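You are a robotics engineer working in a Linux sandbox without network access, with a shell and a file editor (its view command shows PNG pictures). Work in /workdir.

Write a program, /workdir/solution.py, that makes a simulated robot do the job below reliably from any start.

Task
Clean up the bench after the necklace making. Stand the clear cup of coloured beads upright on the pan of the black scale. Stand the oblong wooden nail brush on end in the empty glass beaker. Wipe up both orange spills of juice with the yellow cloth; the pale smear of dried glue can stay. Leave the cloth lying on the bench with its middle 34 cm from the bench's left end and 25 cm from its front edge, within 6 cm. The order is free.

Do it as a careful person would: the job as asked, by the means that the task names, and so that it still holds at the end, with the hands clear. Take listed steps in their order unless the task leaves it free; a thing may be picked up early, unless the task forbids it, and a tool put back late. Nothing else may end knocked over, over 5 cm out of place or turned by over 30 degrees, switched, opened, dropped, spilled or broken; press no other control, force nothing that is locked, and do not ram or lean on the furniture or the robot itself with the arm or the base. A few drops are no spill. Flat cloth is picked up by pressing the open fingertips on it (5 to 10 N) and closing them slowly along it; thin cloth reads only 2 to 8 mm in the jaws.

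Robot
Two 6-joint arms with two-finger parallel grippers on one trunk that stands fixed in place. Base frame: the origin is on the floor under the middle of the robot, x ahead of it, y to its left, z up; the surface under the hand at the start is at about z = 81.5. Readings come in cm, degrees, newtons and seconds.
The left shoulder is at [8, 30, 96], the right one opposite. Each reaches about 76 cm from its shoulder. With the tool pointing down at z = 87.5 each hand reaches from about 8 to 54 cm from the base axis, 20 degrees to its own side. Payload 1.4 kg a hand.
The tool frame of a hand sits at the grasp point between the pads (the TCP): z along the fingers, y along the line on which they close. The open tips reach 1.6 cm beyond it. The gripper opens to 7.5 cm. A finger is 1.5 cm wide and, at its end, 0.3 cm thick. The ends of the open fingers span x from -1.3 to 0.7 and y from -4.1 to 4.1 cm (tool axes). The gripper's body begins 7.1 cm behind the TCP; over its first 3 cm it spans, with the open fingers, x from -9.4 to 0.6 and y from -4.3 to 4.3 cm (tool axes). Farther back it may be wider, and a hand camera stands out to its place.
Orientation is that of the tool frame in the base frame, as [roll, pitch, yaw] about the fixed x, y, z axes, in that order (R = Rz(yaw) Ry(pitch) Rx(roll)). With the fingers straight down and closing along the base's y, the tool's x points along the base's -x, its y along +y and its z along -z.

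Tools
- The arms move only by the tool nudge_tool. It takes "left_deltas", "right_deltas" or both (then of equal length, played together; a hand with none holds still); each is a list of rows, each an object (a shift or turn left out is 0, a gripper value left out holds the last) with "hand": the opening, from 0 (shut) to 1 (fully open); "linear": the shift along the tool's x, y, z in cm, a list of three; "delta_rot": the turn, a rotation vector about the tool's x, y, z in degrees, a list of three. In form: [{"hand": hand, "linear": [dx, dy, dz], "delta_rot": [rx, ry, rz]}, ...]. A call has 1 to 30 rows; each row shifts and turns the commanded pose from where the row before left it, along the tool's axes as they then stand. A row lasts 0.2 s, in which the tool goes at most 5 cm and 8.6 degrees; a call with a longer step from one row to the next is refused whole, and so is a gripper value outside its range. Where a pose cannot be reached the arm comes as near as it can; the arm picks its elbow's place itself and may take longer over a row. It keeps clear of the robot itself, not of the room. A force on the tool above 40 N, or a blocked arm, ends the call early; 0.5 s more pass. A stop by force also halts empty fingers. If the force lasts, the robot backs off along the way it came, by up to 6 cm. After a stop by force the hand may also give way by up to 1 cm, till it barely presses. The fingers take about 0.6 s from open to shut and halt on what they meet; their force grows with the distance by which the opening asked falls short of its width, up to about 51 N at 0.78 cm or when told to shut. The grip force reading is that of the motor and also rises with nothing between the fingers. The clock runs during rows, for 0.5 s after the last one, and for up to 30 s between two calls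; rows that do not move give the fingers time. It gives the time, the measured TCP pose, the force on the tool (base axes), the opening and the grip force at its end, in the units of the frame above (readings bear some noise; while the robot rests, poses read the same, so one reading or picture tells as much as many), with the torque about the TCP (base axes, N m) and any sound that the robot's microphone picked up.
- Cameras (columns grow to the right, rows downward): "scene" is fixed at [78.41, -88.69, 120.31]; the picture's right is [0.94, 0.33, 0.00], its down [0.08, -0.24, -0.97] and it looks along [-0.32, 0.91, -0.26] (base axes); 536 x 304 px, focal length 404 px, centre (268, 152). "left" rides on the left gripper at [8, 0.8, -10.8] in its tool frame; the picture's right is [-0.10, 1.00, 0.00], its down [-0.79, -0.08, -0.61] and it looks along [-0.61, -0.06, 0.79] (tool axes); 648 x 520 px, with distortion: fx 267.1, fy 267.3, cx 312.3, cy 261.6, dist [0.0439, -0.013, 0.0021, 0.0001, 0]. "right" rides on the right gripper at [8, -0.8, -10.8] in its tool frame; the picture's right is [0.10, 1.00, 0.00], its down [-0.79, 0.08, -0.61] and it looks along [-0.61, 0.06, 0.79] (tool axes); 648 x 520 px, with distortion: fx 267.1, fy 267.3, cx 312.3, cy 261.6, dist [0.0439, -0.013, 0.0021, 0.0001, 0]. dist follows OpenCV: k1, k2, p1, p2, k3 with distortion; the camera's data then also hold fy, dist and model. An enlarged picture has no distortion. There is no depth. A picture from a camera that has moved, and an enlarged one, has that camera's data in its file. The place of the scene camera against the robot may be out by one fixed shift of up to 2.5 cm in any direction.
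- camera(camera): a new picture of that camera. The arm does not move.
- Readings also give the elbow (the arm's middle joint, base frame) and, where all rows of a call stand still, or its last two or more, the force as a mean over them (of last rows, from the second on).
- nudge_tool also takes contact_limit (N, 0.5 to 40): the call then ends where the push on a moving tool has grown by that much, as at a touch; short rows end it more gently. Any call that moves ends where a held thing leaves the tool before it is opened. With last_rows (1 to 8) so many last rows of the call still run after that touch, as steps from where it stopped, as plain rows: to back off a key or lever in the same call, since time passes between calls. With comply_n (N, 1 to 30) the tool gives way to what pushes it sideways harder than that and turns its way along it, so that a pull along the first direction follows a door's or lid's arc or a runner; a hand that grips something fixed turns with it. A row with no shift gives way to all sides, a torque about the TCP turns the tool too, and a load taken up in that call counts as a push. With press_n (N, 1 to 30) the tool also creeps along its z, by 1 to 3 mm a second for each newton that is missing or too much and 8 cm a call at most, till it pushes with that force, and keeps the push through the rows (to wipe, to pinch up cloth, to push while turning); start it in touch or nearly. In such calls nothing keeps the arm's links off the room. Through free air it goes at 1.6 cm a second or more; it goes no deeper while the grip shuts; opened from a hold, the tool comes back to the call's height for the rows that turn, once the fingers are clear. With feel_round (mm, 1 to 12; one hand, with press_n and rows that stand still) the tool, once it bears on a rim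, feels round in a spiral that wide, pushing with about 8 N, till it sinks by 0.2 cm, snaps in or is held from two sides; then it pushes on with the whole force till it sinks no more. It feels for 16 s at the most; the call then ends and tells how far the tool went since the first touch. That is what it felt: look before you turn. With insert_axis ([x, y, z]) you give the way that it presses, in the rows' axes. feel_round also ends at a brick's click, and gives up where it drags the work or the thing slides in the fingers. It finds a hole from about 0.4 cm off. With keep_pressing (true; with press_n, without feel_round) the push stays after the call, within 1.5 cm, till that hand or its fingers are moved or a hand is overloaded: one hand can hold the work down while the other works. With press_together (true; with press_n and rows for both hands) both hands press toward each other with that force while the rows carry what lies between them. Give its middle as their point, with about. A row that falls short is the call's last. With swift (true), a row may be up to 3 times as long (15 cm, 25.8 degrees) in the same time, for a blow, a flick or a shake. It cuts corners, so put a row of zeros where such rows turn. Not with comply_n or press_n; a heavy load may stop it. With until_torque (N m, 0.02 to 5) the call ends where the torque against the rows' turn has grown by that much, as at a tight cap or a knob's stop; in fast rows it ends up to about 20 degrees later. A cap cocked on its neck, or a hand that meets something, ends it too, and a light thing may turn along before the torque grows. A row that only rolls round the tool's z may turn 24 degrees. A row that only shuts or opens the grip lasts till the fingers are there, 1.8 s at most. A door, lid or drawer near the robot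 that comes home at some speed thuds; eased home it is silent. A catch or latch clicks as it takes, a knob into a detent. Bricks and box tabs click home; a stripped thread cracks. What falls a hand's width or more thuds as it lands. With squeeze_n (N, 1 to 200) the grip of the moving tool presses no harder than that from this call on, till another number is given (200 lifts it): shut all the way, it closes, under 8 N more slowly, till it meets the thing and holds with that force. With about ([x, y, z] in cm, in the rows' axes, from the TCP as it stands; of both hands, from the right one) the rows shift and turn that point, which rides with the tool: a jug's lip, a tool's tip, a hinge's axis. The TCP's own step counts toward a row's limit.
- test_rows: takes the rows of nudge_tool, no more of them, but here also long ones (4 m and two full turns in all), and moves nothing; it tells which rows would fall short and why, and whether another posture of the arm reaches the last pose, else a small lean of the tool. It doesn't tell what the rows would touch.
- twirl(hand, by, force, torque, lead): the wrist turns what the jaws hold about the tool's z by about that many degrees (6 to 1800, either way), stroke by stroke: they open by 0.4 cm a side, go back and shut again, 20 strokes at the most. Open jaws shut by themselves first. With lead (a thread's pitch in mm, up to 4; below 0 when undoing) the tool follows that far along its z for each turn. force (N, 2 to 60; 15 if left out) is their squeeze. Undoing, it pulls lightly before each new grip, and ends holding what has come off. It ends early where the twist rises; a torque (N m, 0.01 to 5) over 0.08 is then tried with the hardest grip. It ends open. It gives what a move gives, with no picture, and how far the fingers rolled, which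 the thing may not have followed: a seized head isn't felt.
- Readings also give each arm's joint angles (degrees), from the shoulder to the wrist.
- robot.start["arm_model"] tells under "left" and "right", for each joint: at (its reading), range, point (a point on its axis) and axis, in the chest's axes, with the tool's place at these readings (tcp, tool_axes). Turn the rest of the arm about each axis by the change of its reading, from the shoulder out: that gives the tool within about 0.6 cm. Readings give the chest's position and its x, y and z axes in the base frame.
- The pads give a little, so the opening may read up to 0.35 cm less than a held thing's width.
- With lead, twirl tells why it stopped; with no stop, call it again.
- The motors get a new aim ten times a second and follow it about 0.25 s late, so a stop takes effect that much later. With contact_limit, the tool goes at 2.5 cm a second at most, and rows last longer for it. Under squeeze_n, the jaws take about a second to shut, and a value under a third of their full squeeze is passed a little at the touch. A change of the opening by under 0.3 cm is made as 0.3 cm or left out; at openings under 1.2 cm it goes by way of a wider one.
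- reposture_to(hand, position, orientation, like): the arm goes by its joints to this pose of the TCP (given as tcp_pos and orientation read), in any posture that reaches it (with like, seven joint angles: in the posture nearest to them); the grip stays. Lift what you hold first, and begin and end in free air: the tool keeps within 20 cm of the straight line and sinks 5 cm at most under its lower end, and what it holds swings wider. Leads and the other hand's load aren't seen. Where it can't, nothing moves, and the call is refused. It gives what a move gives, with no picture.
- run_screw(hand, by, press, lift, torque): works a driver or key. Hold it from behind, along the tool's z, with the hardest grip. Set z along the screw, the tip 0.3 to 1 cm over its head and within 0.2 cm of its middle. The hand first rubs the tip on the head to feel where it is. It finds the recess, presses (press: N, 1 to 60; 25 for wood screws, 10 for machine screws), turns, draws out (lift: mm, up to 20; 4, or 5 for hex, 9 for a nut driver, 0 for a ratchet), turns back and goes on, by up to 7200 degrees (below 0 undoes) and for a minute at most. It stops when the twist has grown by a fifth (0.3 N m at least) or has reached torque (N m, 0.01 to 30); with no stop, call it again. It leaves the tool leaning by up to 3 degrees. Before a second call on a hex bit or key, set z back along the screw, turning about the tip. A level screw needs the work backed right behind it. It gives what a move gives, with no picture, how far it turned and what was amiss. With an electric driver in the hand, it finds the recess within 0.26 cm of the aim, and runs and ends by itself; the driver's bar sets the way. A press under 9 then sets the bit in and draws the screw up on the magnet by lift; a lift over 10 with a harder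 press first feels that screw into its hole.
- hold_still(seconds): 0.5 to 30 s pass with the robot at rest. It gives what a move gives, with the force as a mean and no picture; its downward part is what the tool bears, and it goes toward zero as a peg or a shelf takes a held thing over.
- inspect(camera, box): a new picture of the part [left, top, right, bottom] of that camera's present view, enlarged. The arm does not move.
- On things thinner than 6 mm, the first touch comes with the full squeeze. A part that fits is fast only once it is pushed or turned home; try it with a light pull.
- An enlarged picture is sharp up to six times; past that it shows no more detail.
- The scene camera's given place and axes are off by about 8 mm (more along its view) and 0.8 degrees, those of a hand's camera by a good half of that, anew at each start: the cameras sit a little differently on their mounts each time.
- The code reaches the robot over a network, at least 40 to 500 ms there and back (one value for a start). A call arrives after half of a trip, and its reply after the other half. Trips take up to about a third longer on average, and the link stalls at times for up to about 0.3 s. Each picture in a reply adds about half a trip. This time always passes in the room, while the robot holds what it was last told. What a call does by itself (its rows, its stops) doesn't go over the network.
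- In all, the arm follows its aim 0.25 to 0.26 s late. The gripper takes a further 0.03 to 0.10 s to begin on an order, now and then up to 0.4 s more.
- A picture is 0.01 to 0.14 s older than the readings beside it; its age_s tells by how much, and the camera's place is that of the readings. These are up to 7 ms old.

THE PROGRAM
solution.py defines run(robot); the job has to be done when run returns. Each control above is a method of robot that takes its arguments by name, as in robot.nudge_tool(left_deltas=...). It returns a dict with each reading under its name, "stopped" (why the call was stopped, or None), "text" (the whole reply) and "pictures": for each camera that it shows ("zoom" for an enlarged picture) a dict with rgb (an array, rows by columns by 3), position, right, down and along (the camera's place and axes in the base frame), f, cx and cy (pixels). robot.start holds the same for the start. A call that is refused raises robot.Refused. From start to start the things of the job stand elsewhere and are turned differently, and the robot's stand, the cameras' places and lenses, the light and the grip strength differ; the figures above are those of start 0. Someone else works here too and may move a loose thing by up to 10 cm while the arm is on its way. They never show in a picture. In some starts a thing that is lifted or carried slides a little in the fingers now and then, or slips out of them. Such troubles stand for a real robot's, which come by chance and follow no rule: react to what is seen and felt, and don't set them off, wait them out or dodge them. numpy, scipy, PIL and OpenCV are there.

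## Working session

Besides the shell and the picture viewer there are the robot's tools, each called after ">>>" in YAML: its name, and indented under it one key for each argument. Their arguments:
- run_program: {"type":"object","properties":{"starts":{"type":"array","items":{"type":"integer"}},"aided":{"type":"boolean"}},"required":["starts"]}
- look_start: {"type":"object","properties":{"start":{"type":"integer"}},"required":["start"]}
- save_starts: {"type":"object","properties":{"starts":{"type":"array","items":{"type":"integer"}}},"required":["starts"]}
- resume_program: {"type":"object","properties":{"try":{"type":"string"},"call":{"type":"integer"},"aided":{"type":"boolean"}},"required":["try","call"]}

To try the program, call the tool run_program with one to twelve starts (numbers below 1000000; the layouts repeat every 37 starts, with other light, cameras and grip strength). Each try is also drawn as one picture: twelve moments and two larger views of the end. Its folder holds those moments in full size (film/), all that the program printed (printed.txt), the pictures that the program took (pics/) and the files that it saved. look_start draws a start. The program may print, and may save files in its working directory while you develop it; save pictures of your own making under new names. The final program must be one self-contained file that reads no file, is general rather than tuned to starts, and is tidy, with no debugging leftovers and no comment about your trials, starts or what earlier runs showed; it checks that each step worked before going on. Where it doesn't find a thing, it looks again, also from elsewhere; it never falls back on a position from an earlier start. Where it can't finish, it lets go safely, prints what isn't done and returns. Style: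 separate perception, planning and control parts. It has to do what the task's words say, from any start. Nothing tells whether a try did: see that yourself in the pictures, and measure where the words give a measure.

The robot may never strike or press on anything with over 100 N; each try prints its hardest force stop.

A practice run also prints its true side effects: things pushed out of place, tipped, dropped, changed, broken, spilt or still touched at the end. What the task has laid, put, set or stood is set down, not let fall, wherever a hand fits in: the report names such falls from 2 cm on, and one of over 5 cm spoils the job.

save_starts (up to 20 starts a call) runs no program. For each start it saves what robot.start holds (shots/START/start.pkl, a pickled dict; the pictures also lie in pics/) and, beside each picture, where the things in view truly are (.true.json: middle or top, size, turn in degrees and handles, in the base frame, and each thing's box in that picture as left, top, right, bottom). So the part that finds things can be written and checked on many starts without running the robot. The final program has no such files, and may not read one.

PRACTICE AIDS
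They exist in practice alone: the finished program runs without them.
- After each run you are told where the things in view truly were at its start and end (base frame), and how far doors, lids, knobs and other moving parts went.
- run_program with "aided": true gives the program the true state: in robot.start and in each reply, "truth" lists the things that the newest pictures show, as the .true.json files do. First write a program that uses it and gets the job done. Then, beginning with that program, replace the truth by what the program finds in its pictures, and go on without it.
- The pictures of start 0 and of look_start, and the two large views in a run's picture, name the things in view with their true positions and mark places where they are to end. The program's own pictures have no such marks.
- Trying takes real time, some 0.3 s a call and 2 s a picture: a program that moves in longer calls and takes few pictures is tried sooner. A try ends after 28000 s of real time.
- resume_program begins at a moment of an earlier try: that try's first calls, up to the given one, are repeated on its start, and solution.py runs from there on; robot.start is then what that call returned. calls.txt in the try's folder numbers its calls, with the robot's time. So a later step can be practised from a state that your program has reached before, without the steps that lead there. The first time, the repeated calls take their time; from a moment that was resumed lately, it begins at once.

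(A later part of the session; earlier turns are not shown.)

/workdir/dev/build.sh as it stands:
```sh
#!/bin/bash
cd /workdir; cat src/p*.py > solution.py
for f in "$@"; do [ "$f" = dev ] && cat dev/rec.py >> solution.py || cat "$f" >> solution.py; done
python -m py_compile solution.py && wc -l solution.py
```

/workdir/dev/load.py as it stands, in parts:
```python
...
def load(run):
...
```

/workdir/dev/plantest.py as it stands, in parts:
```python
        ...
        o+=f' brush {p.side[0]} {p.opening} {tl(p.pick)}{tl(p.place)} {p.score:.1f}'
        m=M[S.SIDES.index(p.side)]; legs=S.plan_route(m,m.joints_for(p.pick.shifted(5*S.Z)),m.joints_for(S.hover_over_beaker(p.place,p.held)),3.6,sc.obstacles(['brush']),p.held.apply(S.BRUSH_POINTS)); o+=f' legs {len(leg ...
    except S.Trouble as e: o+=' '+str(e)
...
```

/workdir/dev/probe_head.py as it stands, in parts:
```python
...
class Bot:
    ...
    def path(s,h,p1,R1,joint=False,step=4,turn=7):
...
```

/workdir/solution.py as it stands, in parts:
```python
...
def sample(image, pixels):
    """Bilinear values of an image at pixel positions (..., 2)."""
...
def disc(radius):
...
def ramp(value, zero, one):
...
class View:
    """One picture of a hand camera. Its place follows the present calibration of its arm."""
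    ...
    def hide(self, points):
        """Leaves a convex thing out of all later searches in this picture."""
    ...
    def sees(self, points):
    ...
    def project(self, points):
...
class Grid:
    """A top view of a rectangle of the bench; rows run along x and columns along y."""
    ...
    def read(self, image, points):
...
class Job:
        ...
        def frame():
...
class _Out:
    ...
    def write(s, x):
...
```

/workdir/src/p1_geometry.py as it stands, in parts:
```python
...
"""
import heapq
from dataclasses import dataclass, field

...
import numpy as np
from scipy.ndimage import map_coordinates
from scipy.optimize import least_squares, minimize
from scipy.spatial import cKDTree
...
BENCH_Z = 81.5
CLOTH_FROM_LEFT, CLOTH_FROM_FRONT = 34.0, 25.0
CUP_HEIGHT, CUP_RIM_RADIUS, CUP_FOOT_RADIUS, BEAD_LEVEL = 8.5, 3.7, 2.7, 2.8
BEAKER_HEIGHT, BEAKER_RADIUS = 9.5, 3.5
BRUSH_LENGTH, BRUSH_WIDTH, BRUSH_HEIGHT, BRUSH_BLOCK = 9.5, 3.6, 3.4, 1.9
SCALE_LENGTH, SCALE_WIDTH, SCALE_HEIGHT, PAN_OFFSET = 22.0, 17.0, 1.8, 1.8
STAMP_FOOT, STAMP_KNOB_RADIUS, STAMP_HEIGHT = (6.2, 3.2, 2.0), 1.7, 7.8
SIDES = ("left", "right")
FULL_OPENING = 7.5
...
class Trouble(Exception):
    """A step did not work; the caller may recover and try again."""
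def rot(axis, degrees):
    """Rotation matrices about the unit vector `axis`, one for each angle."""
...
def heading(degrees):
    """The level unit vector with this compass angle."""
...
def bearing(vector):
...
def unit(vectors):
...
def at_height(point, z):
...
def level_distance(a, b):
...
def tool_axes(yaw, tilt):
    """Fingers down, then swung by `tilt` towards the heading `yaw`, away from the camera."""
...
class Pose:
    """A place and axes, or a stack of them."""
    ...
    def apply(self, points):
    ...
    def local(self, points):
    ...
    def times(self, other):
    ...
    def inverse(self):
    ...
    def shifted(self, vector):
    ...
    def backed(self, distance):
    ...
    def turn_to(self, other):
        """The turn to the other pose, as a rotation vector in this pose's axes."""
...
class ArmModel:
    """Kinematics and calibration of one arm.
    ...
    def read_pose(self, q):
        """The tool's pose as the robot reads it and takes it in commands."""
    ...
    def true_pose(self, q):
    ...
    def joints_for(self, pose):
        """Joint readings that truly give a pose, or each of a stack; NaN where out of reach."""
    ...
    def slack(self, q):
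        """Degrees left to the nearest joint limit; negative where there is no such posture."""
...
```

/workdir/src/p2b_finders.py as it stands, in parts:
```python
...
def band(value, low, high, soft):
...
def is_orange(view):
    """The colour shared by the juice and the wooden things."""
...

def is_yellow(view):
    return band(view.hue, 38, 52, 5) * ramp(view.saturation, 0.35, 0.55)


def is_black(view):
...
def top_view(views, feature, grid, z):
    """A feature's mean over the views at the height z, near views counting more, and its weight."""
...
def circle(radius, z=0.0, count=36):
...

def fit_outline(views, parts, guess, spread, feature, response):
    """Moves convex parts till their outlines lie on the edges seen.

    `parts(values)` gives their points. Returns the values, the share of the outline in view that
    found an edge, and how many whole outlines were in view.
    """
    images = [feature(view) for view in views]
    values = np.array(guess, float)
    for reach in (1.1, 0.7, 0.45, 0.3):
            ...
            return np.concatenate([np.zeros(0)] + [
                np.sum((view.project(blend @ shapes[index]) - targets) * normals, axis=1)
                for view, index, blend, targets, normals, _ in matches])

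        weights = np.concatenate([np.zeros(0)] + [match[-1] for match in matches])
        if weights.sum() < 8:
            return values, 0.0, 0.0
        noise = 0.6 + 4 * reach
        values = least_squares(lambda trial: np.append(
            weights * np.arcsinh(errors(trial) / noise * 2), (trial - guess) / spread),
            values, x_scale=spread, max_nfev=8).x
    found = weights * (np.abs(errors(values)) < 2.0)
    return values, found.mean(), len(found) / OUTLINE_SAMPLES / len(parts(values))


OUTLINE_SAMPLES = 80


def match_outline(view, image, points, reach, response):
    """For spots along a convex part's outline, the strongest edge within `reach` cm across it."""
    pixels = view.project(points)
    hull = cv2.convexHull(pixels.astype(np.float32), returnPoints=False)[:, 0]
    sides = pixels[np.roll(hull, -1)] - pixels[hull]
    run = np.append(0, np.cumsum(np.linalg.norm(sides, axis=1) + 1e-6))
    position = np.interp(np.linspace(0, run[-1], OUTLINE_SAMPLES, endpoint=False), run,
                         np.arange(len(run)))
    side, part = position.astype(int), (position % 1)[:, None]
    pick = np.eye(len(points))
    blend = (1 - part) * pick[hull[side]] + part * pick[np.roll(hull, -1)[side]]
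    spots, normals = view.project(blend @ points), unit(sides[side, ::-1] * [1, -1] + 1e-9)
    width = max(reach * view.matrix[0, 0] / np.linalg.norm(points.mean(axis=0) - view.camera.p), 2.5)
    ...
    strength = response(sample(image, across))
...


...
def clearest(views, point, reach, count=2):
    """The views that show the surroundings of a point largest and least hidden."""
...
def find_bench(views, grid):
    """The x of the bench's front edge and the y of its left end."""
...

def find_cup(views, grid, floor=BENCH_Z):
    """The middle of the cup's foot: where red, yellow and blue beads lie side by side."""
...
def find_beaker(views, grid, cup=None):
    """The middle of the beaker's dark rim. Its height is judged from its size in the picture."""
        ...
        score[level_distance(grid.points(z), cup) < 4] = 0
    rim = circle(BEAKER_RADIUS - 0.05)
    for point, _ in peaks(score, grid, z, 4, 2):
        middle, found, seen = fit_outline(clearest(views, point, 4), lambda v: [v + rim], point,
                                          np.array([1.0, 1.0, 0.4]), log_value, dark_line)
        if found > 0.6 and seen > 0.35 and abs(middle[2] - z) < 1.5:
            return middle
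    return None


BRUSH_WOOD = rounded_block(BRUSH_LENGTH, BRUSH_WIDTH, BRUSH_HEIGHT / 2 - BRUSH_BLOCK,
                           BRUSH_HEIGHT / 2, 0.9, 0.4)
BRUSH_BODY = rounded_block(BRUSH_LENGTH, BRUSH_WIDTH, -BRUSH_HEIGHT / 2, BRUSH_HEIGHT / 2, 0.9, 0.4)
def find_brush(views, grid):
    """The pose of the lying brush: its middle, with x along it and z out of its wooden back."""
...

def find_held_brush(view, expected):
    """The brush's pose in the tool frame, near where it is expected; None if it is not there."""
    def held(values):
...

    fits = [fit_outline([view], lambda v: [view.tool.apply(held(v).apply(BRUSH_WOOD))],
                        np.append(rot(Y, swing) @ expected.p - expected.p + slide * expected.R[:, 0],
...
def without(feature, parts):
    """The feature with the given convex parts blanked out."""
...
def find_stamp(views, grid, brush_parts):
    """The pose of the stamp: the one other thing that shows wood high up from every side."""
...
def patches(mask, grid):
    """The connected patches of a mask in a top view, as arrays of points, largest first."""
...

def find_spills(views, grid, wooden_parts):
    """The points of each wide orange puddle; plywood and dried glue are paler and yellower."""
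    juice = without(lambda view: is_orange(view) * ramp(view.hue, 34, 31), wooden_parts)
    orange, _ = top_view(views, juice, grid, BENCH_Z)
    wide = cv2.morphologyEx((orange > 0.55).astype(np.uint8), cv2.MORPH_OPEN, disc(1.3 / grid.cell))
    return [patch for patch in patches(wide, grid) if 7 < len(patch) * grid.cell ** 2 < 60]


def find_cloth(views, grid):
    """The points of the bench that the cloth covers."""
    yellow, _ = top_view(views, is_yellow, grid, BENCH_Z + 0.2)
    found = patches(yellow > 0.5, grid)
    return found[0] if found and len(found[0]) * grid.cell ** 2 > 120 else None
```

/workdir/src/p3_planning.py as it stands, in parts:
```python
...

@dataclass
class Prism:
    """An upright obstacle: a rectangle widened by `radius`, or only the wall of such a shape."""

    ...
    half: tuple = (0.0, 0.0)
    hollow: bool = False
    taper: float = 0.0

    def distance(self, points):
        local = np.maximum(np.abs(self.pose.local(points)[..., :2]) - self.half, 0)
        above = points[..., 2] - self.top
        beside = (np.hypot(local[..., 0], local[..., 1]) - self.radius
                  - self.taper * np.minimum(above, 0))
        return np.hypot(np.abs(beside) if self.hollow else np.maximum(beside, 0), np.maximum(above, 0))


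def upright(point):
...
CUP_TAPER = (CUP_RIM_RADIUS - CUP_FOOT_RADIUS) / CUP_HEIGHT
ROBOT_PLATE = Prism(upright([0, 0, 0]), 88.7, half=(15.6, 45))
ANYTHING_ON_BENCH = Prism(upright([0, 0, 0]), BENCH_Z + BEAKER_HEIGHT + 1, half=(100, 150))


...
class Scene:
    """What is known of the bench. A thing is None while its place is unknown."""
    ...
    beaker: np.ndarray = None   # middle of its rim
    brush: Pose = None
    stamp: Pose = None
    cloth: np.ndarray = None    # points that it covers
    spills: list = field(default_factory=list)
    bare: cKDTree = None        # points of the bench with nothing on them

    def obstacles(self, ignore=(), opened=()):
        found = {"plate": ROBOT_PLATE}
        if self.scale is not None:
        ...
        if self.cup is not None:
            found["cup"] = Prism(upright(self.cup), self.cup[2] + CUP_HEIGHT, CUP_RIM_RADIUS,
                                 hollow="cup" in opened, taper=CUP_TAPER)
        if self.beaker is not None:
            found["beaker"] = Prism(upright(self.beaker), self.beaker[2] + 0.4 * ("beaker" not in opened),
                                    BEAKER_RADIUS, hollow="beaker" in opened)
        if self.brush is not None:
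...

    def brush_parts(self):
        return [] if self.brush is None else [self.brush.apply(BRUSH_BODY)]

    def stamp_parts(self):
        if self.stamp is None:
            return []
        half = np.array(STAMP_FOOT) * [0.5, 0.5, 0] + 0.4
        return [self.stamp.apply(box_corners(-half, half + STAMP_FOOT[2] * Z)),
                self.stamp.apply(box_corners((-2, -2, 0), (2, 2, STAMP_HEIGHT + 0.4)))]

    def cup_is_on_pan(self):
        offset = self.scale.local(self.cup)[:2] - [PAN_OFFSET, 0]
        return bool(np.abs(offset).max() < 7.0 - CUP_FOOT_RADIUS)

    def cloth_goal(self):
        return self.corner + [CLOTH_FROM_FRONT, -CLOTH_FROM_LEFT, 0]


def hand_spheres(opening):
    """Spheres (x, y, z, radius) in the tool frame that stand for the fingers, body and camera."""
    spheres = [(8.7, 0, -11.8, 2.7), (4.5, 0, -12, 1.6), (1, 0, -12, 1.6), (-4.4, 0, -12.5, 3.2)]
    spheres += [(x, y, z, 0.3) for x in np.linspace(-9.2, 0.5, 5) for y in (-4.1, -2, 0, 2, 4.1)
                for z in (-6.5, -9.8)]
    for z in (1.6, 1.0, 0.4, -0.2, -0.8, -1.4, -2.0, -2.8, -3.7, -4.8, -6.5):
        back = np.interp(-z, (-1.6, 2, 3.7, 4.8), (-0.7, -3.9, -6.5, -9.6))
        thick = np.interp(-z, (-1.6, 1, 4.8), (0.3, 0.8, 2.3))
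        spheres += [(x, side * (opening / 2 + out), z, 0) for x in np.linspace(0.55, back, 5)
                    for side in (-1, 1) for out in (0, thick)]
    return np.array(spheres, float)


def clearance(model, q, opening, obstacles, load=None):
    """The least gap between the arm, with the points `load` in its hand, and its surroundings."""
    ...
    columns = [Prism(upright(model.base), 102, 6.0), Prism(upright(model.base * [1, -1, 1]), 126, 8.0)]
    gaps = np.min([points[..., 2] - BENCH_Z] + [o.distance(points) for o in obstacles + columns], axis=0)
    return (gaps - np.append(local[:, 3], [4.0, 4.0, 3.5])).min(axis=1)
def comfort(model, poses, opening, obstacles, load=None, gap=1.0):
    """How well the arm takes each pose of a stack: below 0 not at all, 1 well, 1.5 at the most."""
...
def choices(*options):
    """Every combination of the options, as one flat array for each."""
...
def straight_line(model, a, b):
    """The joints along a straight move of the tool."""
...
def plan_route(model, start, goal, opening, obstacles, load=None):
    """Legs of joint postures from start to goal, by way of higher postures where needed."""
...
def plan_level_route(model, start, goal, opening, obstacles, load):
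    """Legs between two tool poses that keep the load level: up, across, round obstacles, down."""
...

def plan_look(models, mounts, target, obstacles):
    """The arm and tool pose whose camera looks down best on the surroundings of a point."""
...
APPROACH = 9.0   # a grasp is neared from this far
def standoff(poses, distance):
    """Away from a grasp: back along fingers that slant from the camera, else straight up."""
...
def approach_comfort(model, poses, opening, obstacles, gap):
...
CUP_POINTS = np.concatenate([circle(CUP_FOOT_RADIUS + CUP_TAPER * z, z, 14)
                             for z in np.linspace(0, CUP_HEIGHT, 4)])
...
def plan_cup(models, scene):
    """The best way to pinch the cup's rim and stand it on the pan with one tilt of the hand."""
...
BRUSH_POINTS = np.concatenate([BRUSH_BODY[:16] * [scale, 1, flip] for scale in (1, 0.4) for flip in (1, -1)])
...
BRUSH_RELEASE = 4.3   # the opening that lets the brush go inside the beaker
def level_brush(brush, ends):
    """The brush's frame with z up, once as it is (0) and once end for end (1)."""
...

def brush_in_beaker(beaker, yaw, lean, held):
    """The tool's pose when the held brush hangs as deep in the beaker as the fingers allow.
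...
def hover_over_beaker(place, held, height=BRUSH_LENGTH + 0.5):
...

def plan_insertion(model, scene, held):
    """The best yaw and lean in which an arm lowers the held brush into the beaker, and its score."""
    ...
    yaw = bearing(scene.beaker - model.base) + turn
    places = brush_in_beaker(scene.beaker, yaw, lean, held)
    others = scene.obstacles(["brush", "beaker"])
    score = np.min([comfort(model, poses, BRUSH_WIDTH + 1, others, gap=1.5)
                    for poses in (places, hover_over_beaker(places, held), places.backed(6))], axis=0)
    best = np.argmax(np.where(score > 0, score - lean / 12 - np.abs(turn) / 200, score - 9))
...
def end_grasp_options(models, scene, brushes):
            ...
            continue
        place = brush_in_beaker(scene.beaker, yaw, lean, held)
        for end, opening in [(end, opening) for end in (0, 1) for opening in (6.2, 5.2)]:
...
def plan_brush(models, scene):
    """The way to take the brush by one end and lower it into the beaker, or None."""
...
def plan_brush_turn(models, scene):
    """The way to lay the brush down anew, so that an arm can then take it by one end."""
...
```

View /workdir/view/a.png

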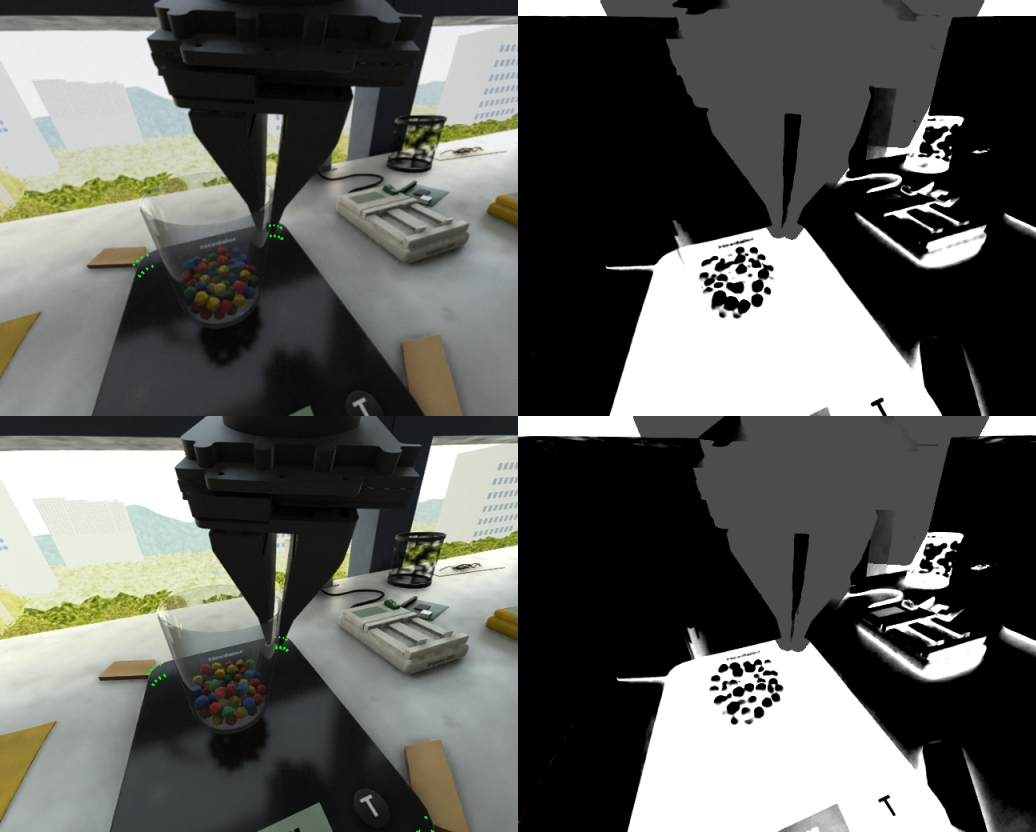

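```bash
cd /workdir && python - <<'EOF'
def edit(p,*pairs):
    s=open(p).read()
    for a,b in pairs:
        assert s.count(a)==1,(p,a,s.count(a))
        s=s.replace(a,b)
    open(p,'w').write(s)

edit('src/p2b_finders.py',
('''def is_yellow(view):
    return band(view.hue, 38, 52, 5) * ramp(view.saturation, 0.35, 0.55)
''','''def is_juice(view):
    """Plywood and dried glue are yellower than this."""
    return is_orange(view) * ramp(view.hue, 34.5, 31.5)


def is_cloth(view):
    """Yellow where it is dry, and a deeper orange than the juice where it is wet."""
    return np.maximum(band(view.hue, 37, 52, 5) * ramp(view.saturation, 0.35, 0.55),
                      band(view.hue, 24, 40, 4) * ramp(view.saturation, 0.55, 0.65))
'''),
('''

OUTLINE_SAMPLES = 80


def match''','''

def match'''),
('''def fit_outline(''','''OUTLINE_SAMPLES = 80


def fit_outline('''),
('''def find_cup(views, grid, floor=BENCH_Z):''','''def scale_is_at(view, scale):
    """Whether each side of the scale that is in view has black within it and none beyond."""
    half, black = np.array([SCALE_LENGTH, SCALE_WIDTH, 0]) / 2, is_black(view)
    for outward in (X, Y, -X, -Y):
        side = half * (outward + np.outer(np.linspace(-0.8, 0.8, 17), np.cross(Z, outward)))
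        pairs = scale.apply([side + step * outward + SCALE_HEIGHT * Z for step in (-2, 2)])
        within, beyond = sample(black, view.project(pairs))
        seen = view.sees(pairs).min(axis=0) > 0.5
        if seen.sum() > 5 and np.mean((within - beyond)[seen]) < 0.25:
            return False
    return True


def find_cup(views, grid, floor=BENCH_Z):'''),
('''    rim = circle(BEAKER_RADIUS - 0.05)
''','''    rim = circle(BEAKER_RADIUS - 0.1)
'''),
('''np.array([1.0, 1.0, 0.4]), log_value, dark_line)
        if found > 0.6 and seen > 0.35 and abs(middle[2] - z) < 1.5:
            return middle
    return None
''','''np.array([1.0, 1.0, 0.25]), log_value, dark_line)
        if found > 0.6 and seen > 0.35 and abs(middle[2] - z) < 1.0:
            return middle
    return None


def shows_wood_in(views, beaker):
    """Whether something wooden stands on the beaker's axis in each of the clearest views."""
    axis = np.concatenate([beaker + circle(0.7, -depth, 6) for depth in (1, 2.5, 4, 5.5)])
    return all(sample(is_orange(view), view.project(axis)).mean() > 0.3
               for view in clearest(views, beaker, 4))
'''),
('''def find_held_brush(view, expected):
    """The brush's pose in the tool frame, near where it is expected; None if it is not there."""''',
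'''def find_held_brush(view, expected, wood):
    """The pose in the tool frame that fits the points `wood`, near the expected one, or None."""'''),
("[view.tool.apply(held(v).apply(BRUSH_WOOD))]","[view.tool.apply(held(v).apply(wood))]"),
)
s=open('src/p2b_finders.py').read()
s=s[:s.index('def find_spills(')]+'''def find_spills(views, grid, wooden_parts):
    """The points of each wide orange puddle."""
    orange, _ = top_view(views, without(is_juice, wooden_parts), grid, BENCH_Z)
    wide = cv2.morphologyEx((orange > 0.55).astype(np.uint8), cv2.MORPH_OPEN, disc(1.3 / grid.cell))
    return [patch for patch in patches(wide, grid) if 7 < len(patch) * grid.cell ** 2 < 60]


def find_cloth(views, grid):
    """The points of the bench that the cloth covers."""
    cloth = (top_view(views, is_cloth, grid, BENCH_Z + 0.4)[0] > 0.5).astype(np.uint8)
    found = patches(cv2.morphologyEx(cloth, cv2.MORPH_CLOSE, disc(0.7 / grid.cell)), grid)
    return found[0] if found and len(found[0]) * grid.cell ** 2 > 60 else None


def find_juice(view, grid, cloth, earlier):
    """The points that show juice, and those of `earlier` that the cloth or anything else hides."""
    points = grid.points(BENCH_Z)
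    juice, weight = top_view([view], is_juice, grid, BENCH_Z)
    bare = (weight > 0.05) & (cKDTree(cloth).query(points, distance_upper_bound=1.2)[0] > 1.2)
    hidden = grid.read(bare.astype(np.float32), earlier) < 0.5
    return np.concatenate([points[bare & (juice > 0.4)], earlier[hidden]])
'''
open('src/p2b_finders.py','w').write(s)

edit('src/p3_planning.py',
('''ANYTHING_ON_BENCH = Prism(upright([0, 0, 0]), BENCH_Z + BEAKER_HEIGHT + 1, half=(100, 150))
''','''BENCH_TOP = Prism(upright([0, 0, 0]), BENCH_Z, half=(100, 150))
ANYTHING_ON_BENCH = Prism(upright([0, 0, 0]), BENCH_Z + BEAKER_HEIGHT + 1, half=(100, 150))
CLOTH_CELL, JUICE_CELL = 0.3, 0.15   # the spacing of the points that stand for them
LAST_DROPS = 0.4                     # square cm of juice that count as wiped
CLOTH_TOLERANCE = 3.5
'''),
('''    brush: Pose = None
    stamp: Pose = None
    cloth: np.ndarray = None    # points that it covers
    spills: list = field(default_factory=list)
''','''    brush: Pose = None          # while it lies on the bench
    brush_in_beaker: bool = False
    stamp: Pose = None
    cloth: np.ndarray = None    # points that it covers
    spills: np.ndarray = None   # points that the puddles covered at first
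    juice: np.ndarray = None    # points that have not been seen clean since
'''),
('''    def obstacles(self, ignore=(), opened=()):
        found = {"plate": ROBOT_PLATE}''','''    def obstacles(self, *ignore):
        found = {"plate": ROBOT_PLATE, "bench": BENCH_TOP}'''),
('''CUP_RIM_RADIUS,
                                 hollow="cup" in opened, taper=CUP_TAPER)''','''CUP_RIM_RADIUS)'''),
('''Prism(upright(self.beaker), self.beaker[2] + 0.4 * ("beaker" not in opened),
                                    BEAKER_RADIUS, hollow="beaker" in opened)''','''Prism(upright(self.beaker), self.beaker[2] + 0.6, BEAKER_RADIUS)'''),
('''    """An upright obstacle: a rectangle widened by `radius`, or only the wall of such a shape."""''','''    """An upright obstacle: a rectangle widened by `radius`."""'''),
('''    hollow: bool = False
    taper: float = 0.0
''',''),
('''        above = points[..., 2] - self.top
        beside = (np.hypot(local[..., 0], local[..., 1]) - self.radius
                  - self.taper * np.minimum(above, 0))
        return np.hypot(np.abs(beside) if self.hollow else np.maximum(beside, 0), np.maximum(above, 0))
''','''        beside = np.hypot(local[..., 0], local[..., 1]) - self.radius
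        return np.hypot(np.maximum(beside, 0), np.maximum(points[..., 2] - self.top, 0))
'''),
('''    def brush_parts(self):
        return [] if self.brush is None else [self.brush.apply(BRUSH_BODY)]
''','''    def brush_parts(self):
        if self.brush_in_beaker:
            return [self.beaker + np.concatenate([circle(BEAKER_RADIUS, z) for z in (0.6, -BEAKER_HEIGHT)])]
        return [] if self.brush is None else [self.brush.apply(BRUSH_BODY)]

    def cup_parts(self):
        return [] if self.cup is None else [self.cup + CUP_POINTS]
'''),
('''    def cup_is_on_pan(self):
        offset = self.scale.local(self.cup)[:2] - [PAN_OFFSET, 0]
        return bool(np.abs(offset).max() < 7.0 - CUP_FOOT_RADIUS)

    def cloth_goal(self):
        return self.corner + [CLOTH_FROM_FRONT, -CLOTH_FROM_LEFT, 0]
''','''    def cloth_goal(self):
        return self.corner + [CLOTH_FROM_FRONT, -CLOTH_FROM_LEFT, 0]

    def cup_is_on_pan(self):
        if self.scale is None or self.cup is None:
            return False
        offset = self.scale.local(self.cup)[:2] - [PAN_OFFSET, 0]
        return np.abs(offset).max() < PAN_WIDTH / 2 - CUP_FOOT_RADIUS

    def juice_is_gone(self):
        return self.juice is not None and len(self.juice) * JUICE_CELL ** 2 < LAST_DROPS

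    def cloth_is_in_place(self):
        return (self.cloth is not None
                and level_distance(self.cloth.mean(axis=0), self.cloth_goal()) < CLOTH_TOLERANCE)
'''),
('''np.min([points[..., 2] - BENCH_Z] + [o.distance(points) for o in obstacles + columns], axis=0)''',
 '''np.min([obstacle.distance(points) for obstacle in obstacles + columns], axis=0)'''),
('''def brush_in_beaker(''','''def hanging_in_beaker('''),
('''places = brush_in_beaker(''','''places = hanging_in_beaker('''),
('''place = brush_in_beaker(''','''place = hanging_in_beaker('''),
('''    score = np.min([comfort(model, poses, BRUSH_WIDTH + 1, others, gap=1.5)
                    for poses in (places, hover_over_beaker(places, held), places.backed(6))], axis=0)''',
'''    stops = (peek_at_beaker(scene.beaker, yaw, lean, held), hover_over_beaker(places, held),
             places, places.backed(6))
    score = np.min([comfort(model, poses, BRUSH_RELEASE, others, gap=1.5) for poses in stops], axis=0)'''),
('''def plan_insertion(''','''def peek_at_beaker(beaker, yaw, lean, held):
    """The brush just over the beaker and slanted, so that the camera has the whole rim in view."""
    axes = hanging_in_beaker(beaker, yaw, lean + 15, held).R
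    lower_end = held.apply(-BRUSH_LENGTH / 2 * X)
    return Pose(beaker + 2.6 * Z - axes @ lower_end, axes)


def plan_insertion('''),
)
s=open('src/p3_planning.py').read()
import re
s=re.sub(r'obstacles\(\[([^\]]*)\]\)',r'obstacles(\1)',s)
a=s.index('def plan_look('); b=s.index('@dataclass\nclass Transfer')
s=s[:a]+'''def plan_look(eyes, points, obstacles):
    """The arm and tool pose whose camera shows most of the points, from near and steeply above.

    `eyes` holds one earlier picture from each open hand, which tells what its camera can see.
    """
    middle, plans = at_height(points.mean(axis=0), BENCH_Z), []
    for eye in eyes:
        turn, tilt, back, height = choices(np.arange(-60, 61, 20), np.arange(-12, 49, 10),
                                           (0, 5, 10, 15), (22, 26, 30))
        yaw = bearing(middle - eye.model.base) + turn
        axes = tool_axes(yaw, tilt)
        poses = Pose(middle - back[:, None] * heading(yaw) + np.outer(height, Z) - axes @ eye.mount.p, axes)
        shown = eye.sees(eye.tool.apply((points - poses.p[:, None]) @ axes)).mean(axis=1)
        score = 4 * shown + 20 * height / (height ** 2 + back ** 2) - np.abs(turn) / 600
        score[comfort(eye.model, poses, FULL_OPENING, obstacles, gap=3) < 0.3] = 0
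        plans.append((score.max(), eye.model.side, poses[score.argmax()]))
    score, side, pose = max(plans, key=lambda plan: plan[0])
    if score < 2:
        raise Trouble("no arm can look at that place")
    return side, pose


'''+s[b:]
s+='''

PINCH_OPENING = 5.0


def on_tips(point, axes):
    """The tool with the lowest corner of its fingertips at a point."""
    corners = np.array([(0.55, 0, 1.6), (-0.7, 0, 1.6)]) @ np.swapaxes(axes, -1, -2)
    return Pose(point - corners.mean(axis=-2) * [1, 1, 0] - corners[..., 2:].min(axis=-2) * Z, axes)


def leading_spot(cloth, towards):
    """A spot well within the cloth, on the side from which it is pulled towards a point."""
    around = cKDTree(cloth).query_ball_point(cloth, 3.0, return_length=True)
    within = cloth[around > 0.96 * around.max()]
    middle = cloth.mean(axis=0)
    ahead, aside, _ = ((within - middle) @ rot(Z, bearing(towards - middle))).T
    return within[np.argmax(ahead - np.abs(aside))]


def wiping_way(scene):
    """Fingertip points that pull the cloth to and fro over the juice, then fold it back to its place.

    Spread out, it takes all the juice in one stroke; folded, one patch of it.
    """
    juice = scene.juice
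    if len(scene.cloth) * CLOTH_CELL ** 2 < 400:
        densest = juice[cKDTree(juice).query_ball_point(juice, 2.0, return_length=True).argmax()]
        juice = juice[level_distance(juice, densest) < 4]
    low, high = juice.min(axis=0), juice.max(axis=0)
    lane = (low[1] + high[1]) / 2
    stroke = [np.array([x, lane + 2 * (-1) ** k, BENCH_Z + 0.6]) for k, x in
              enumerate(np.arange(high[0] + 1, max(low[0] - 7.5, scene.corner[0] + 3.5), -1.7))]
    end = scene.cloth_goal() + 4.5 * X
    back = np.linspace(at_height([stroke[-1][0] + 5, lane], BENCH_Z + 6), end - 5 * X + 6 * Z, 4)
    return [leading_spot(scene.cloth, at_height([low[0], lane], BENCH_Z)), *stroke, *back, end + 1.2 * Z]


def laying_way(scene):
    """Fingertip points that pull the cloth's middle to its place."""
    shift = scene.cloth_goal() - scene.cloth.mean(axis=0)
    spot = leading_spot(scene.cloth, scene.cloth_goal())
    return [spot, *np.linspace(spot + Z, spot + shift + unit(shift) + Z, 4)]


def plan_drag(models, scene, way):
    """The arm and tool poses that take the fingertips along a way, from a pinch at its start.

    The hand's attitude is the cheapest sequence: clear of things, steep, and changing little.
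    """
    obstacles = scene.obstacles("bench")
    yaw, tilt = choices(np.arange(-90, 91, 15.0), np.arange(0, 46, 5.0))
    axes = tool_axes(yaw, tilt)
    change = ((yaw[:, None] - yaw) / 25) ** 2 + ((tilt[:, None] - tilt) / 20) ** 2
    plans = []
    for model in models:
        total, trails = tilt / 15, np.zeros((len(yaw), 0), int)
        for k, point in enumerate(way):
            poses = on_tips(point, axes)
            ease = (comfort(model, poses, 1.0, obstacles, gap=1.5) if 0 < k < len(way) - 1
                    else approach_comfort(model, poses, PINCH_OPENING, obstacles, 1.5))
            before = (total + change).argmin(axis=1) if k else np.arange(len(yaw))
            total = (total[before] + change[np.arange(len(yaw)), before] + tilt / 300
                     + np.where(ease > 0.1, 2 * np.maximum(1.1 - ease, 0), np.inf))
            trails = np.column_stack([trails[before], np.arange(len(yaw))])
        plans.append((total.min(), model.side,
                      [on_tips(point, axes[i]) for point, i in zip(way, trails[total.argmin()])]))
    cost, side, poses = min(plans, key=lambda plan: plan[0])
    if not np.isfinite(cost):
        raise Trouble("no arm can pull the cloth that way")
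    return side, poses
'''
open('src/p3_planning.py','w').write(s)
edit('src/p1_geometry.py',
("SCALE_LENGTH, SCALE_WIDTH, SCALE_HEIGHT, PAN_OFFSET = 22.0, 17.0, 1.8, 1.8","SCALE_LENGTH, SCALE_WIDTH, SCALE_HEIGHT, PAN_WIDTH, PAN_OFFSET = 22.0, 17.0, 1.8, 14.0, 1.8"),
("from dataclasses import dataclass, field","from dataclasses import dataclass"),
("from scipy.ndimage import map_coordinates\n",""),("least_squares, minimize","least_squares"))
EOF
cat > src/p4_control.py <<'EOF'


# ======================================================================================
# Control: moving an arm and its hand
# ======================================================================================

FAST, CARRY, SLOW, WIPE, CREEP = 3.6, 1.8, 1.0, 0.6, 0.4   # cm in a row of 0.2 s
MOST_ROWS = 30


class Link:
    """The robot and its newest readings."""

    def __init__(self, robot):
        self.robot, self.state = robot, robot.start

    def call(self, name, **arguments):
        try:
            reply = getattr(self.robot, name)(**arguments)
        except self.robot.Refused as refusal:
            raise Trouble(f"the robot refused a move: {refusal}") from refusal
        if "time" in reply:
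            self.state = reply
        return reply


def paced(model, path, speed):
    """Postures along a path, one for each row, starting and stopping softly."""
    poses = model.read_pose(path)
    turns = Rotation.from_matrix(poses.R)
    effort = np.maximum(np.linalg.norm(np.diff(poses.p, axis=0), axis=1) / speed,
                        np.degrees((turns[:-1].inv() * turns[1:]).magnitude()) / min(4 * speed, 7.5))
    run = np.append(0, np.cumsum(effort + 1e-6))
    count = int(np.ceil(run[-1])) + 2
    shares = np.minimum(np.minimum(np.arange(count), np.arange(count)[::-1]) / 3 + 1 / 3, 1)
    marks = np.append(0, np.cumsum(shares)) * run[-1] / shares.sum()
    return np.stack([np.interp(marks, run, joint) for joint in path.T], axis=1)


@dataclass
class Load:
    """A thing in the hand."""

    name: str
    points: np.ndarray   # its surface, in its own frame
    held: Pose           # its pose in the tool frame
    home: Pose           # its pose before it was lifted
    width: float         # the opening that it gave
    release: float       # the opening that lets it go


class Arm:
    """Moves one arm by true poses. Rows are relative, so each move starts from the readings."""

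    def __init__(self, link, side):
        self.link, self.side = link, side
        self.model = ArmModel(side, link.state)
        self.load = None

    def reading(self, name):
        return self.link.state[f"{self.side}_{name}"]

    @property
    def joints(self):
        return np.delete(self.reading("joint angles"), 2)

    @property
    def tool(self):
        return self.model.true_pose(self.joints)

    @property
    def opening(self):
        return self.reading("gripper_width")

    @property
    def carried(self):
        """The points of the load in the tool frame."""
        return self.load and self.load.held.apply(self.load.points)

    def has_load(self):
        return self.load is not None and self.opening > 0.45 * self.load.width

    def play(self, rows, **options):
        for first in range(0, len(rows), MOST_ROWS):
            reply = self.link.call("nudge_tool", **options,
                                   **{f"{self.side}_deltas": rows[first:first + MOST_ROWS]})
            if reply["stopped"] or any("out of reach" in key for key in reply):
                raise Trouble(f"the {self.side} arm stopped: {reply['stopped'] or 'out of reach'}")
            if self.load is not None and not self.has_load():
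                raise Trouble(f"the {self.load.name} has left the fingers")

    def follow(self, legs, speed):
        """Goes along legs of joint postures, the first of which begins where the arm is."""
        rows = []
        for leg in legs:
            if not np.isfinite(leg).all() or self.model.slack(leg[-1]) < -1:
                raise Trouble(f"the {self.side} arm cannot reach there")
            poses = self.model.read_pose(paced(self.model, leg, speed))
            rows += [{"linear": poses[i].local(poses.p[i + 1]).tolist(),
                      "delta_rot": poses[i].turn_to(poses[i + 1]).tolist()}
                     for i in range(len(poses.p) - 1)]
        self.play(rows)

    def travel(self, goal, obstacles, speed=FAST):
        """Goes to a posture or pose by a route that keeps clear of the obstacles."""
        q = self.model.joints_for(goal) if isinstance(goal, Pose) else goal
        if self.model.slack(q) < 0:
            raise Trouble(f"the {self.side} arm cannot reach there")
        if np.abs(q - self.joints).max() > 1.5:
            self.follow(plan_route(self.model, self.joints, q, self.opening, obstacles, self.carried), speed)

    def carry(self, goal, obstacles):
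        """Takes the load to a pose, keeping it level and low."""
        legs = plan_level_route(self.model, self.tool, goal, self.opening, obstacles, self.carried)
        if legs is None:
            raise Trouble(f"no free way for the {self.load.name}")
        self.follow(legs, SLOW)

    def glide(self, *poses, speed=SLOW):
        """Goes through the poses in straight lines, without a stop."""
        lines = [straight_line(self.model, a, b) for a, b in zip([self.tool, *poses], poses)]
        self.follow([np.concatenate(lines)], speed)

    def settle(self, pose, speed=SLOW, within=0.2):
        """Goes straight to a pose and takes out what the soft joints leave of the way."""
        for _ in range(4):
            tool = self.tool
            miss = np.linalg.norm(pose.p - tool.p)
            if miss < within and np.linalg.norm(tool.turn_to(pose)) < 1.2:
                return
            self.glide(pose, speed=speed)
        if np.linalg.norm(pose.p - self.tool.p) > 1.0:
            raise Trouble(f"something holds the {self.side} hand back")

    def rise(self, height):
        """Lifts the hand, leaning it outward or drawing it in where its reach asks for that."""
        tool = self.tool
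        inward = unit((self.model.base - tool.p) * [1, 1, 0])
        for share, lean, back in zip(*choices((1, 0.7, 0.4), (0, 8, 16, 24), (0, 3))):
            pose = Pose(tool.p + share * height * Z + back * inward,
                        rot(np.cross(Z, inward), lean) @ tool.R)
            if self.model.slack(self.model.joints_for(pose)) > 2:
                return self.glide(pose, speed=CARRY)
        raise Trouble(f"the {self.side} hand cannot rise")

    def jaw_rows(self, width, steps):
        widths = np.linspace(self.opening, width, steps + 1)[1:]
        return [{"hand": float(np.clip(w / FULL_OPENING, 0, 1))} for w in widths] + [{}, {}]

    def open(self, width, steps=1):
        self.load = None
        if abs(width - self.opening) > 0.3:
            self.play(self.jaw_rows(width, steps))

    def grip(self, force):
        self.play(self.jaw_rows(0, 1), squeeze_n=force)

    def pinch(self):
        """Presses the open fingertips on the cloth just under them and draws them together."""
        self.play([{}] * 8, press_n=7)
        self.play(self.jaw_rows(0, 12), press_n=7, squeeze_n=50)

    def look(self):
        picture = self.link.call("camera", camera=self.side)["pictures"][self.side]
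        return View(picture, self.model, self.joints, self.opening)
EOF
cat > src/p5_job.py <<'EOF'


# ======================================================================================
# The job
# ======================================================================================

PARKED = np.array([-50, 5, 89, 84, 90, -30.0])
SURVEY = np.array([PARKED, [-15, 0, 94, 84, 90, 0], [20, 0, 94, 84, 90, 0], [50, 5, 89, 84, 90, 20],
                   [32, 22, 58, 75, 90, 0], [-5, 22, 58, 75, 90, 0]])
SURVEY_SWINGS = (0, 12, -12)   # each new survey looks from other places than the last
ATTEMPTS = 6
SEARCH_REACH = 16.0
HOVER = 1.5                    # a thing is held this high before it is set down


class Moved(Trouble):
    """A thing was found in a new place, so the step needs a new plan."""


class Job:
    def __init__(self, robot):
        link = Link(robot)
        self.arms = {side: Arm(link, side) for side in SIDES}
        self.models = [arm.model for arm in self.arms.values()]
        self.eyes = {}
        self.surveys = 0
        self.scene = Scene()

    def unfinished(self):
        """What is still to do, in order, each with the step that does it."""
        scene = self.scene
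        steps = [("the cup is not on the scale", scene.cup_is_on_pan(), self.cup_to_scale),
                 ("the brush is not in the beaker", scene.brush_in_beaker, self.brush_to_beaker),
                 ("the juice is not wiped up", scene.juice_is_gone(), self.wipe),
                 ("the cloth is not in its place", scene.cloth_is_in_place(), self.lay_cloth)]
        return {name: step for name, done, step in steps if not done}

    def work(self):
        """Does the steps, with a new survey after each failure and one at the end."""
        tries, surveyed = Counter(), False
        pending = self.survey
        while pending is not None and tries[pending] < (4 * ATTEMPTS if pending == self.survey else ATTEMPTS):
            tries[pending] += 1
            try:
                pending()
                surveyed, failed = pending == self.survey, False
            except Moved as news:
                print(f"Planning anew: {news}.")
                surveyed, failed = False, False
            except (Trouble, ValueError) as trouble:
                print(f"Looking again: {trouble}.")
                import traceback; print(traceback.format_exc()[-600:])
                surveyed, failed = False, True
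            steps = [step for step in self.unfinished().values() if tries[step] < ATTEMPTS]
            pending = steps[0] if steps and not failed else None if surveyed else self.survey

    # ---- moving about

    def use(self, side):
        """The arm of this side, with the other one out of its way."""
        self.arms[SIDES[side == SIDES[0]]].travel(PARKED, self.scene.obstacles())
        return self.arms[side]

    def withdraw(self):
        """Puts back what a hand still holds, lifts both hands clear and swings them aside."""
        for arm in self.arms.values():
            if arm.has_load():
                self.hover(arm, arm.load.home)
                self.set_down(arm)
            elif arm.opening < 3:
                arm.open(3)
            if clearance(arm.model, arm.joints[None], arm.opening, [ANYTHING_ON_BENCH])[0] < 2:
                arm.rise(9)
            arm.open(FULL_OPENING)
            arm.travel(PARKED, [ANYTHING_ON_BENCH])

    # ---- looking

    def tour(self, arm):
        """Pictures of the bench from high above. The first ones also calibrate the arm."""
        views, swing = [], SURVEY_SWINGS[self.surveys % len(SURVEY_SWINGS)]
        for posture in SURVEY + swing * np.eye(6)[0]:
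            arm.travel(posture, [ANYTHING_ON_BENCH])
            views.append(arm.look())
        arm.travel(PARKED, [ANYTHING_ON_BENCH])
        if arm.side not in self.eyes:
            for calibrate in (calibrate_joints, calibrate_mount, calibrate_colour):
                calibrate(arm.model, views)
            self.eyes[arm.side] = views[0]
            print(arm.side, arm.model.offset, arm.model.camera_shift, arm.model.grey)
        return views

    def survey(self):
        """Finds everything on the bench. What is not seen keeps its last known place."""
        self.withdraw()
        views = [view for arm in self.arms.values() for view in self.tour(arm)]
        self.surveys += 1
        scene = self.scene
        if scene.corner is None:
            scene.corner = find_bench(views, Grid((8, -70), (85, 85), 0.4))
        if scene.corner is None:
            raise Trouble("the bench's edges were not seen")
        front, left, _ = scene.corner
        grid = Grid((front - 1, -62), (82, left + 1), CLOTH_CELL)
        for name in ("scale", "cup", "beaker", "cloth"):
            self.seek(name, views, grid)
        scene.brush_in_beaker = scene.beaker is not None and shows_wood_in(views, scene.beaker)
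        scene.brush = None if scene.brush_in_beaker else find_brush(views, grid)
        scene.stamp = find_stamp(views, Grid((front, -32), (70, left), 0.3), scene.brush_parts()) or scene.stamp
        if scene.spills is None:
            spills = [spill for spill in find_spills(views, grid, scene.brush_parts() + scene.stamp_parts())
                      if any(level_distance(spill[0], model.base) < 50 for model in self.models)]
            scene.spills = np.concatenate(spills) if spills else None
            print("spills", [(s.mean(0), round(len(s) * .09)) for s in spills], "corner", scene.corner)
        scene.bare = cKDTree(grid.points(0)[top_view(views, is_bench, grid, BENCH_Z)[0] > 0.6][:, :2])
        print("survey: in beaker", scene.brush_in_beaker, "brush", scene.brush and (scene.brush.p, round(float(bearing(scene.brush.R[:, 0]))), scene.brush.R[:, 2]), "stamp", scene.stamp and scene.stamp.p)

    def find_standing_cup(self, views, grid):
        """The cup's foot, on the scale or on the bench."""
        scale = self.scene.scale
        if scale is not None:
            cup = find_cup(views, grid, BENCH_Z + SCALE_HEIGHT)
            if cup is not None and (np.abs(scale.local(cup)[:2]) < [SCALE_LENGTH / 2, SCALE_WIDTH / 2]).all():
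                return cup
        return find_cup(views, grid)

    def seek(self, name, views, grid):
        """Whether the pictures show a thing; if so, the scene takes its new place."""
        finder = {"scale": find_scale, "cup": self.find_standing_cup, "brush": find_brush, "cloth": find_cloth,
                  "beaker": lambda views, grid: find_beaker(views, grid, self.scene.cup)}[name]
        found = finder(views, grid)
        if found is not None:
            setattr(self.scene, name, found)
        print(name, "not seen" if found is None else self.place_of(name), len(views))
        return found is not None

    def place_of(self, name):
        thing = getattr(self.scene, name)
        if thing is None:
            raise Trouble(f"the {name} was not found")
        return thing.p if isinstance(thing, Pose) else np.reshape(thing, (-1, 3)).mean(axis=0)

    def spot(self, name, view):
        """Finds a thing round its last known place in one picture. Returns how far it has moved."""
        before = self.place_of(name)
        if not self.seek(name, [view], Grid.around(before, SEARCH_REACH, 0.2)):
            raise Trouble(f"the {name} is out of sight")
        return level_distance(self.place_of(name), before)

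    def look_down_on(self, points):
        side, pose = plan_look(self.eyes.values(), points, self.scene.obstacles())
        arm = self.use(side)
        arm.open(FULL_OPENING)
        arm.travel(pose, self.scene.obstacles())
        return arm.look()

    # ---- taking and setting down

    def close_in(self, arm, name, plan):
        """Brings the open hand to a grasp, looking at the thing on the way and following it."""
        grasp = plan.pick
        arm.open(plan.opening)
        arm.travel(standoff(grasp, APPROACH), self.scene.obstacles())
        for back in (APPROACH, APPROACH / 2):
            arm.settle(standoff(grasp, back), within=0.4)
            moved = self.spot(name, arm.look())
            axes = grasp.times(plan.held).R
            if name == "brush":
                ends = level_brush(self.scene.brush, [0, 1]).R
                axes = ends[np.argmax(ends[:, :, 0] @ axes[:, 0])]
            seen = Pose(self.place_of(name), axes).times(plan.held.inverse())
            if moved > 2.0 or np.linalg.norm(grasp.turn_to(seen)) > 12:
                arm.glide(standoff(grasp, APPROACH))
                raise Moved(f"the {name} has moved")
            grasp = seen
        arm.settle(grasp)
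        return grasp

    def take(self, name, plan, points, force, widths):
        """Grips a thing and checks by the opening that it is between the fingers."""
        arm = self.use(plan.side)
        home = self.close_in(arm, name, plan).times(plan.held)
        arm.grip(force)
        print(name, "grip", arm.opening, arm.reading("grasp_force"))
        if not widths[0] < arm.opening < widths[1]:
            arm.open(plan.opening)
            raise Trouble(f"the fingers did not shut on the {name}")
        arm.load = Load(name, points, plan.held, home, arm.opening, min(plan.opening, arm.opening + 2))
        return arm

    def hover(self, arm, place):
        """Carries the load to just above a pose."""
        goal = place.times(arm.load.held.inverse()).shifted(HOVER * Z)
        arm.carry(goal, self.scene.obstacles(arm.load.name))
        arm.settle(goal, within=0.3)

    def set_down(self, arm):
        """Lowers the hovering load till it bears on what is under it, lets go and draws back."""
        arm.glide(arm.tool.shifted(-(HOVER + 0.5) * Z), speed=CREEP)
        print("down", arm.tool.times(arm.load.held).p, arm.reading("wrist_force"))
        arm.open(arm.load.release, steps=4)
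        arm.glide(standoff(arm.tool, APPROACH))

    # ---- the cup

    def cup_to_scale(self):
        scene = self.scene
        self.place_of("cup"), self.place_of("scale")
        plan = plan_cup(self.models, scene)
        arm = self.take("cup", plan, CUP_POINTS, 15, (0.15, 1.2))
        place = plan.place.times(plan.held)
        self.hover(arm, place)
        view = arm.look()
        foot = view.tool.times(plan.held).p
        seen = find_cup([view], Grid.around(foot, 8, 0.2), foot[2])
        print("held cup", foot, seen, arm.opening)
        if seen is None or level_distance(seen, foot) > 2.5:
            raise Trouble("the cup does not hang in the hand as it should")
        if not scale_is_at(view, scene.scale):
            raise Trouble("the scale is not under the cup")
        self.set_down(arm)
        scene.cup = place.p
        self.spot("cup", arm.look())
        if not scene.cup_is_on_pan():
            raise Trouble("the cup is not on the pan")

    # ---- the brush

    def take_brush(self, plan):
        return self.take("brush", plan, BRUSH_POINTS, 50, (BRUSH_WIDTH - 1.2, BRUSH_WIDTH + 0.6))

    def turn_brush(self):
        """Lays the brush down anew, so that it can be taken by one end."""
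        plan = plan_brush_turn(self.models, self.scene)
        arm = self.take_brush(plan)
        place = plan.place.times(plan.held)
        self.hover(arm, place)
        self.set_down(arm)
        self.scene.brush = place
        self.spot("brush", arm.look())

    def brush_to_beaker(self):
        scene = self.scene
        self.place_of("brush"), self.place_of("beaker")
        plan = plan_brush(self.models, scene)
        if plan is None:
            self.turn_brush()
            plan = plan_brush(self.models, scene)
        if plan is None:
            raise Moved("the brush still lies awkwardly")
        arm = self.take_brush(plan)
        wood = arm.load.home.local(scene.brush.apply(BRUSH_WOOD))
        arm.glide(arm.tool.shifted(4 * Z))
        self.check_brush(arm, wood)
        yaw, lean = self.bring_over_beaker(arm, wood)
        for _ in range(2):
            held = arm.load.held
            place = hanging_in_beaker(scene.beaker, yaw, lean, held)
            arm.settle(hover_over_beaker(place, held))
            self.check_brush(arm, wood)
            if level_distance(*(place.times(pose).apply(-BRUSH_LENGTH / 2 * X) for pose in (held, arm.load.held))) < 0.3:
                break
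        self.lower_into_beaker(arm, hanging_in_beaker(scene.beaker, yaw, lean, arm.load.held))
        scene.brush = None
        scene.brush_in_beaker = shows_wood_in([arm.look()], scene.beaker)
        if not scene.brush_in_beaker:
            raise Trouble("the brush does not show in the beaker")

    def check_brush(self, arm, wood):
        """Measures how the brush sits in the hand now. Returns the picture, with the brush blanked."""
        view = arm.look()
        seen = find_held_brush(view, arm.load.held, wood)
        print("held brush", arm.opening, seen and (seen.p, arm.load.held.turn_to(seen)))
        if seen is None:
            raise Trouble("the brush does not sit in the hand as it should")
        arm.load.held = seen
        view.hide(view.tool.apply(seen.apply(BRUSH_BODY)))
        return view

    def bring_over_beaker(self, arm, wood):
        """Carries the brush to where the beaker is seen under it. Returns the yaw and lean to use."""
        scene = self.scene
        for _ in range(3):
            yaw, lean, score = plan_insertion(arm.model, scene, arm.load.held)
            print("insertion", round(yaw), lean, round(score, 2))
            if score < -0.4:
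                raise Trouble("the beaker is out of this hand's reach")
            peek = peek_at_beaker(scene.beaker, yaw, lean, arm.load.held)
            surroundings = Prism(upright(scene.beaker), scene.beaker[2], BEAKER_RADIUS + 10)
            arm.travel(peek, scene.obstacles("brush") + [surroundings], CARRY)
            arm.settle(peek, within=0.5)
            held = arm.load.held
            moved = self.spot("beaker", self.check_brush(arm, wood))
            if moved < 1.5 and np.linalg.norm(held.turn_to(arm.load.held)) < 8:
                return yaw, lean
        raise Trouble("the brush does not come to rest over the beaker")

    def lower_into_beaker(self, arm, place):
        held = arm.load.held
        try:
            for height in (BRUSH_LENGTH - 3.5, 1.5):
                arm.settle(hover_over_beaker(place, held, height), within=0.3)
                arm.look()
            arm.glide(place, speed=CREEP)
        except Trouble:
            if arm.has_load():
                arm.glide(hover_over_beaker(place, held, BRUSH_LENGTH + 2))
            raise
        print("brush down", arm.tool.p - place.p, arm.tool.times(held).p)
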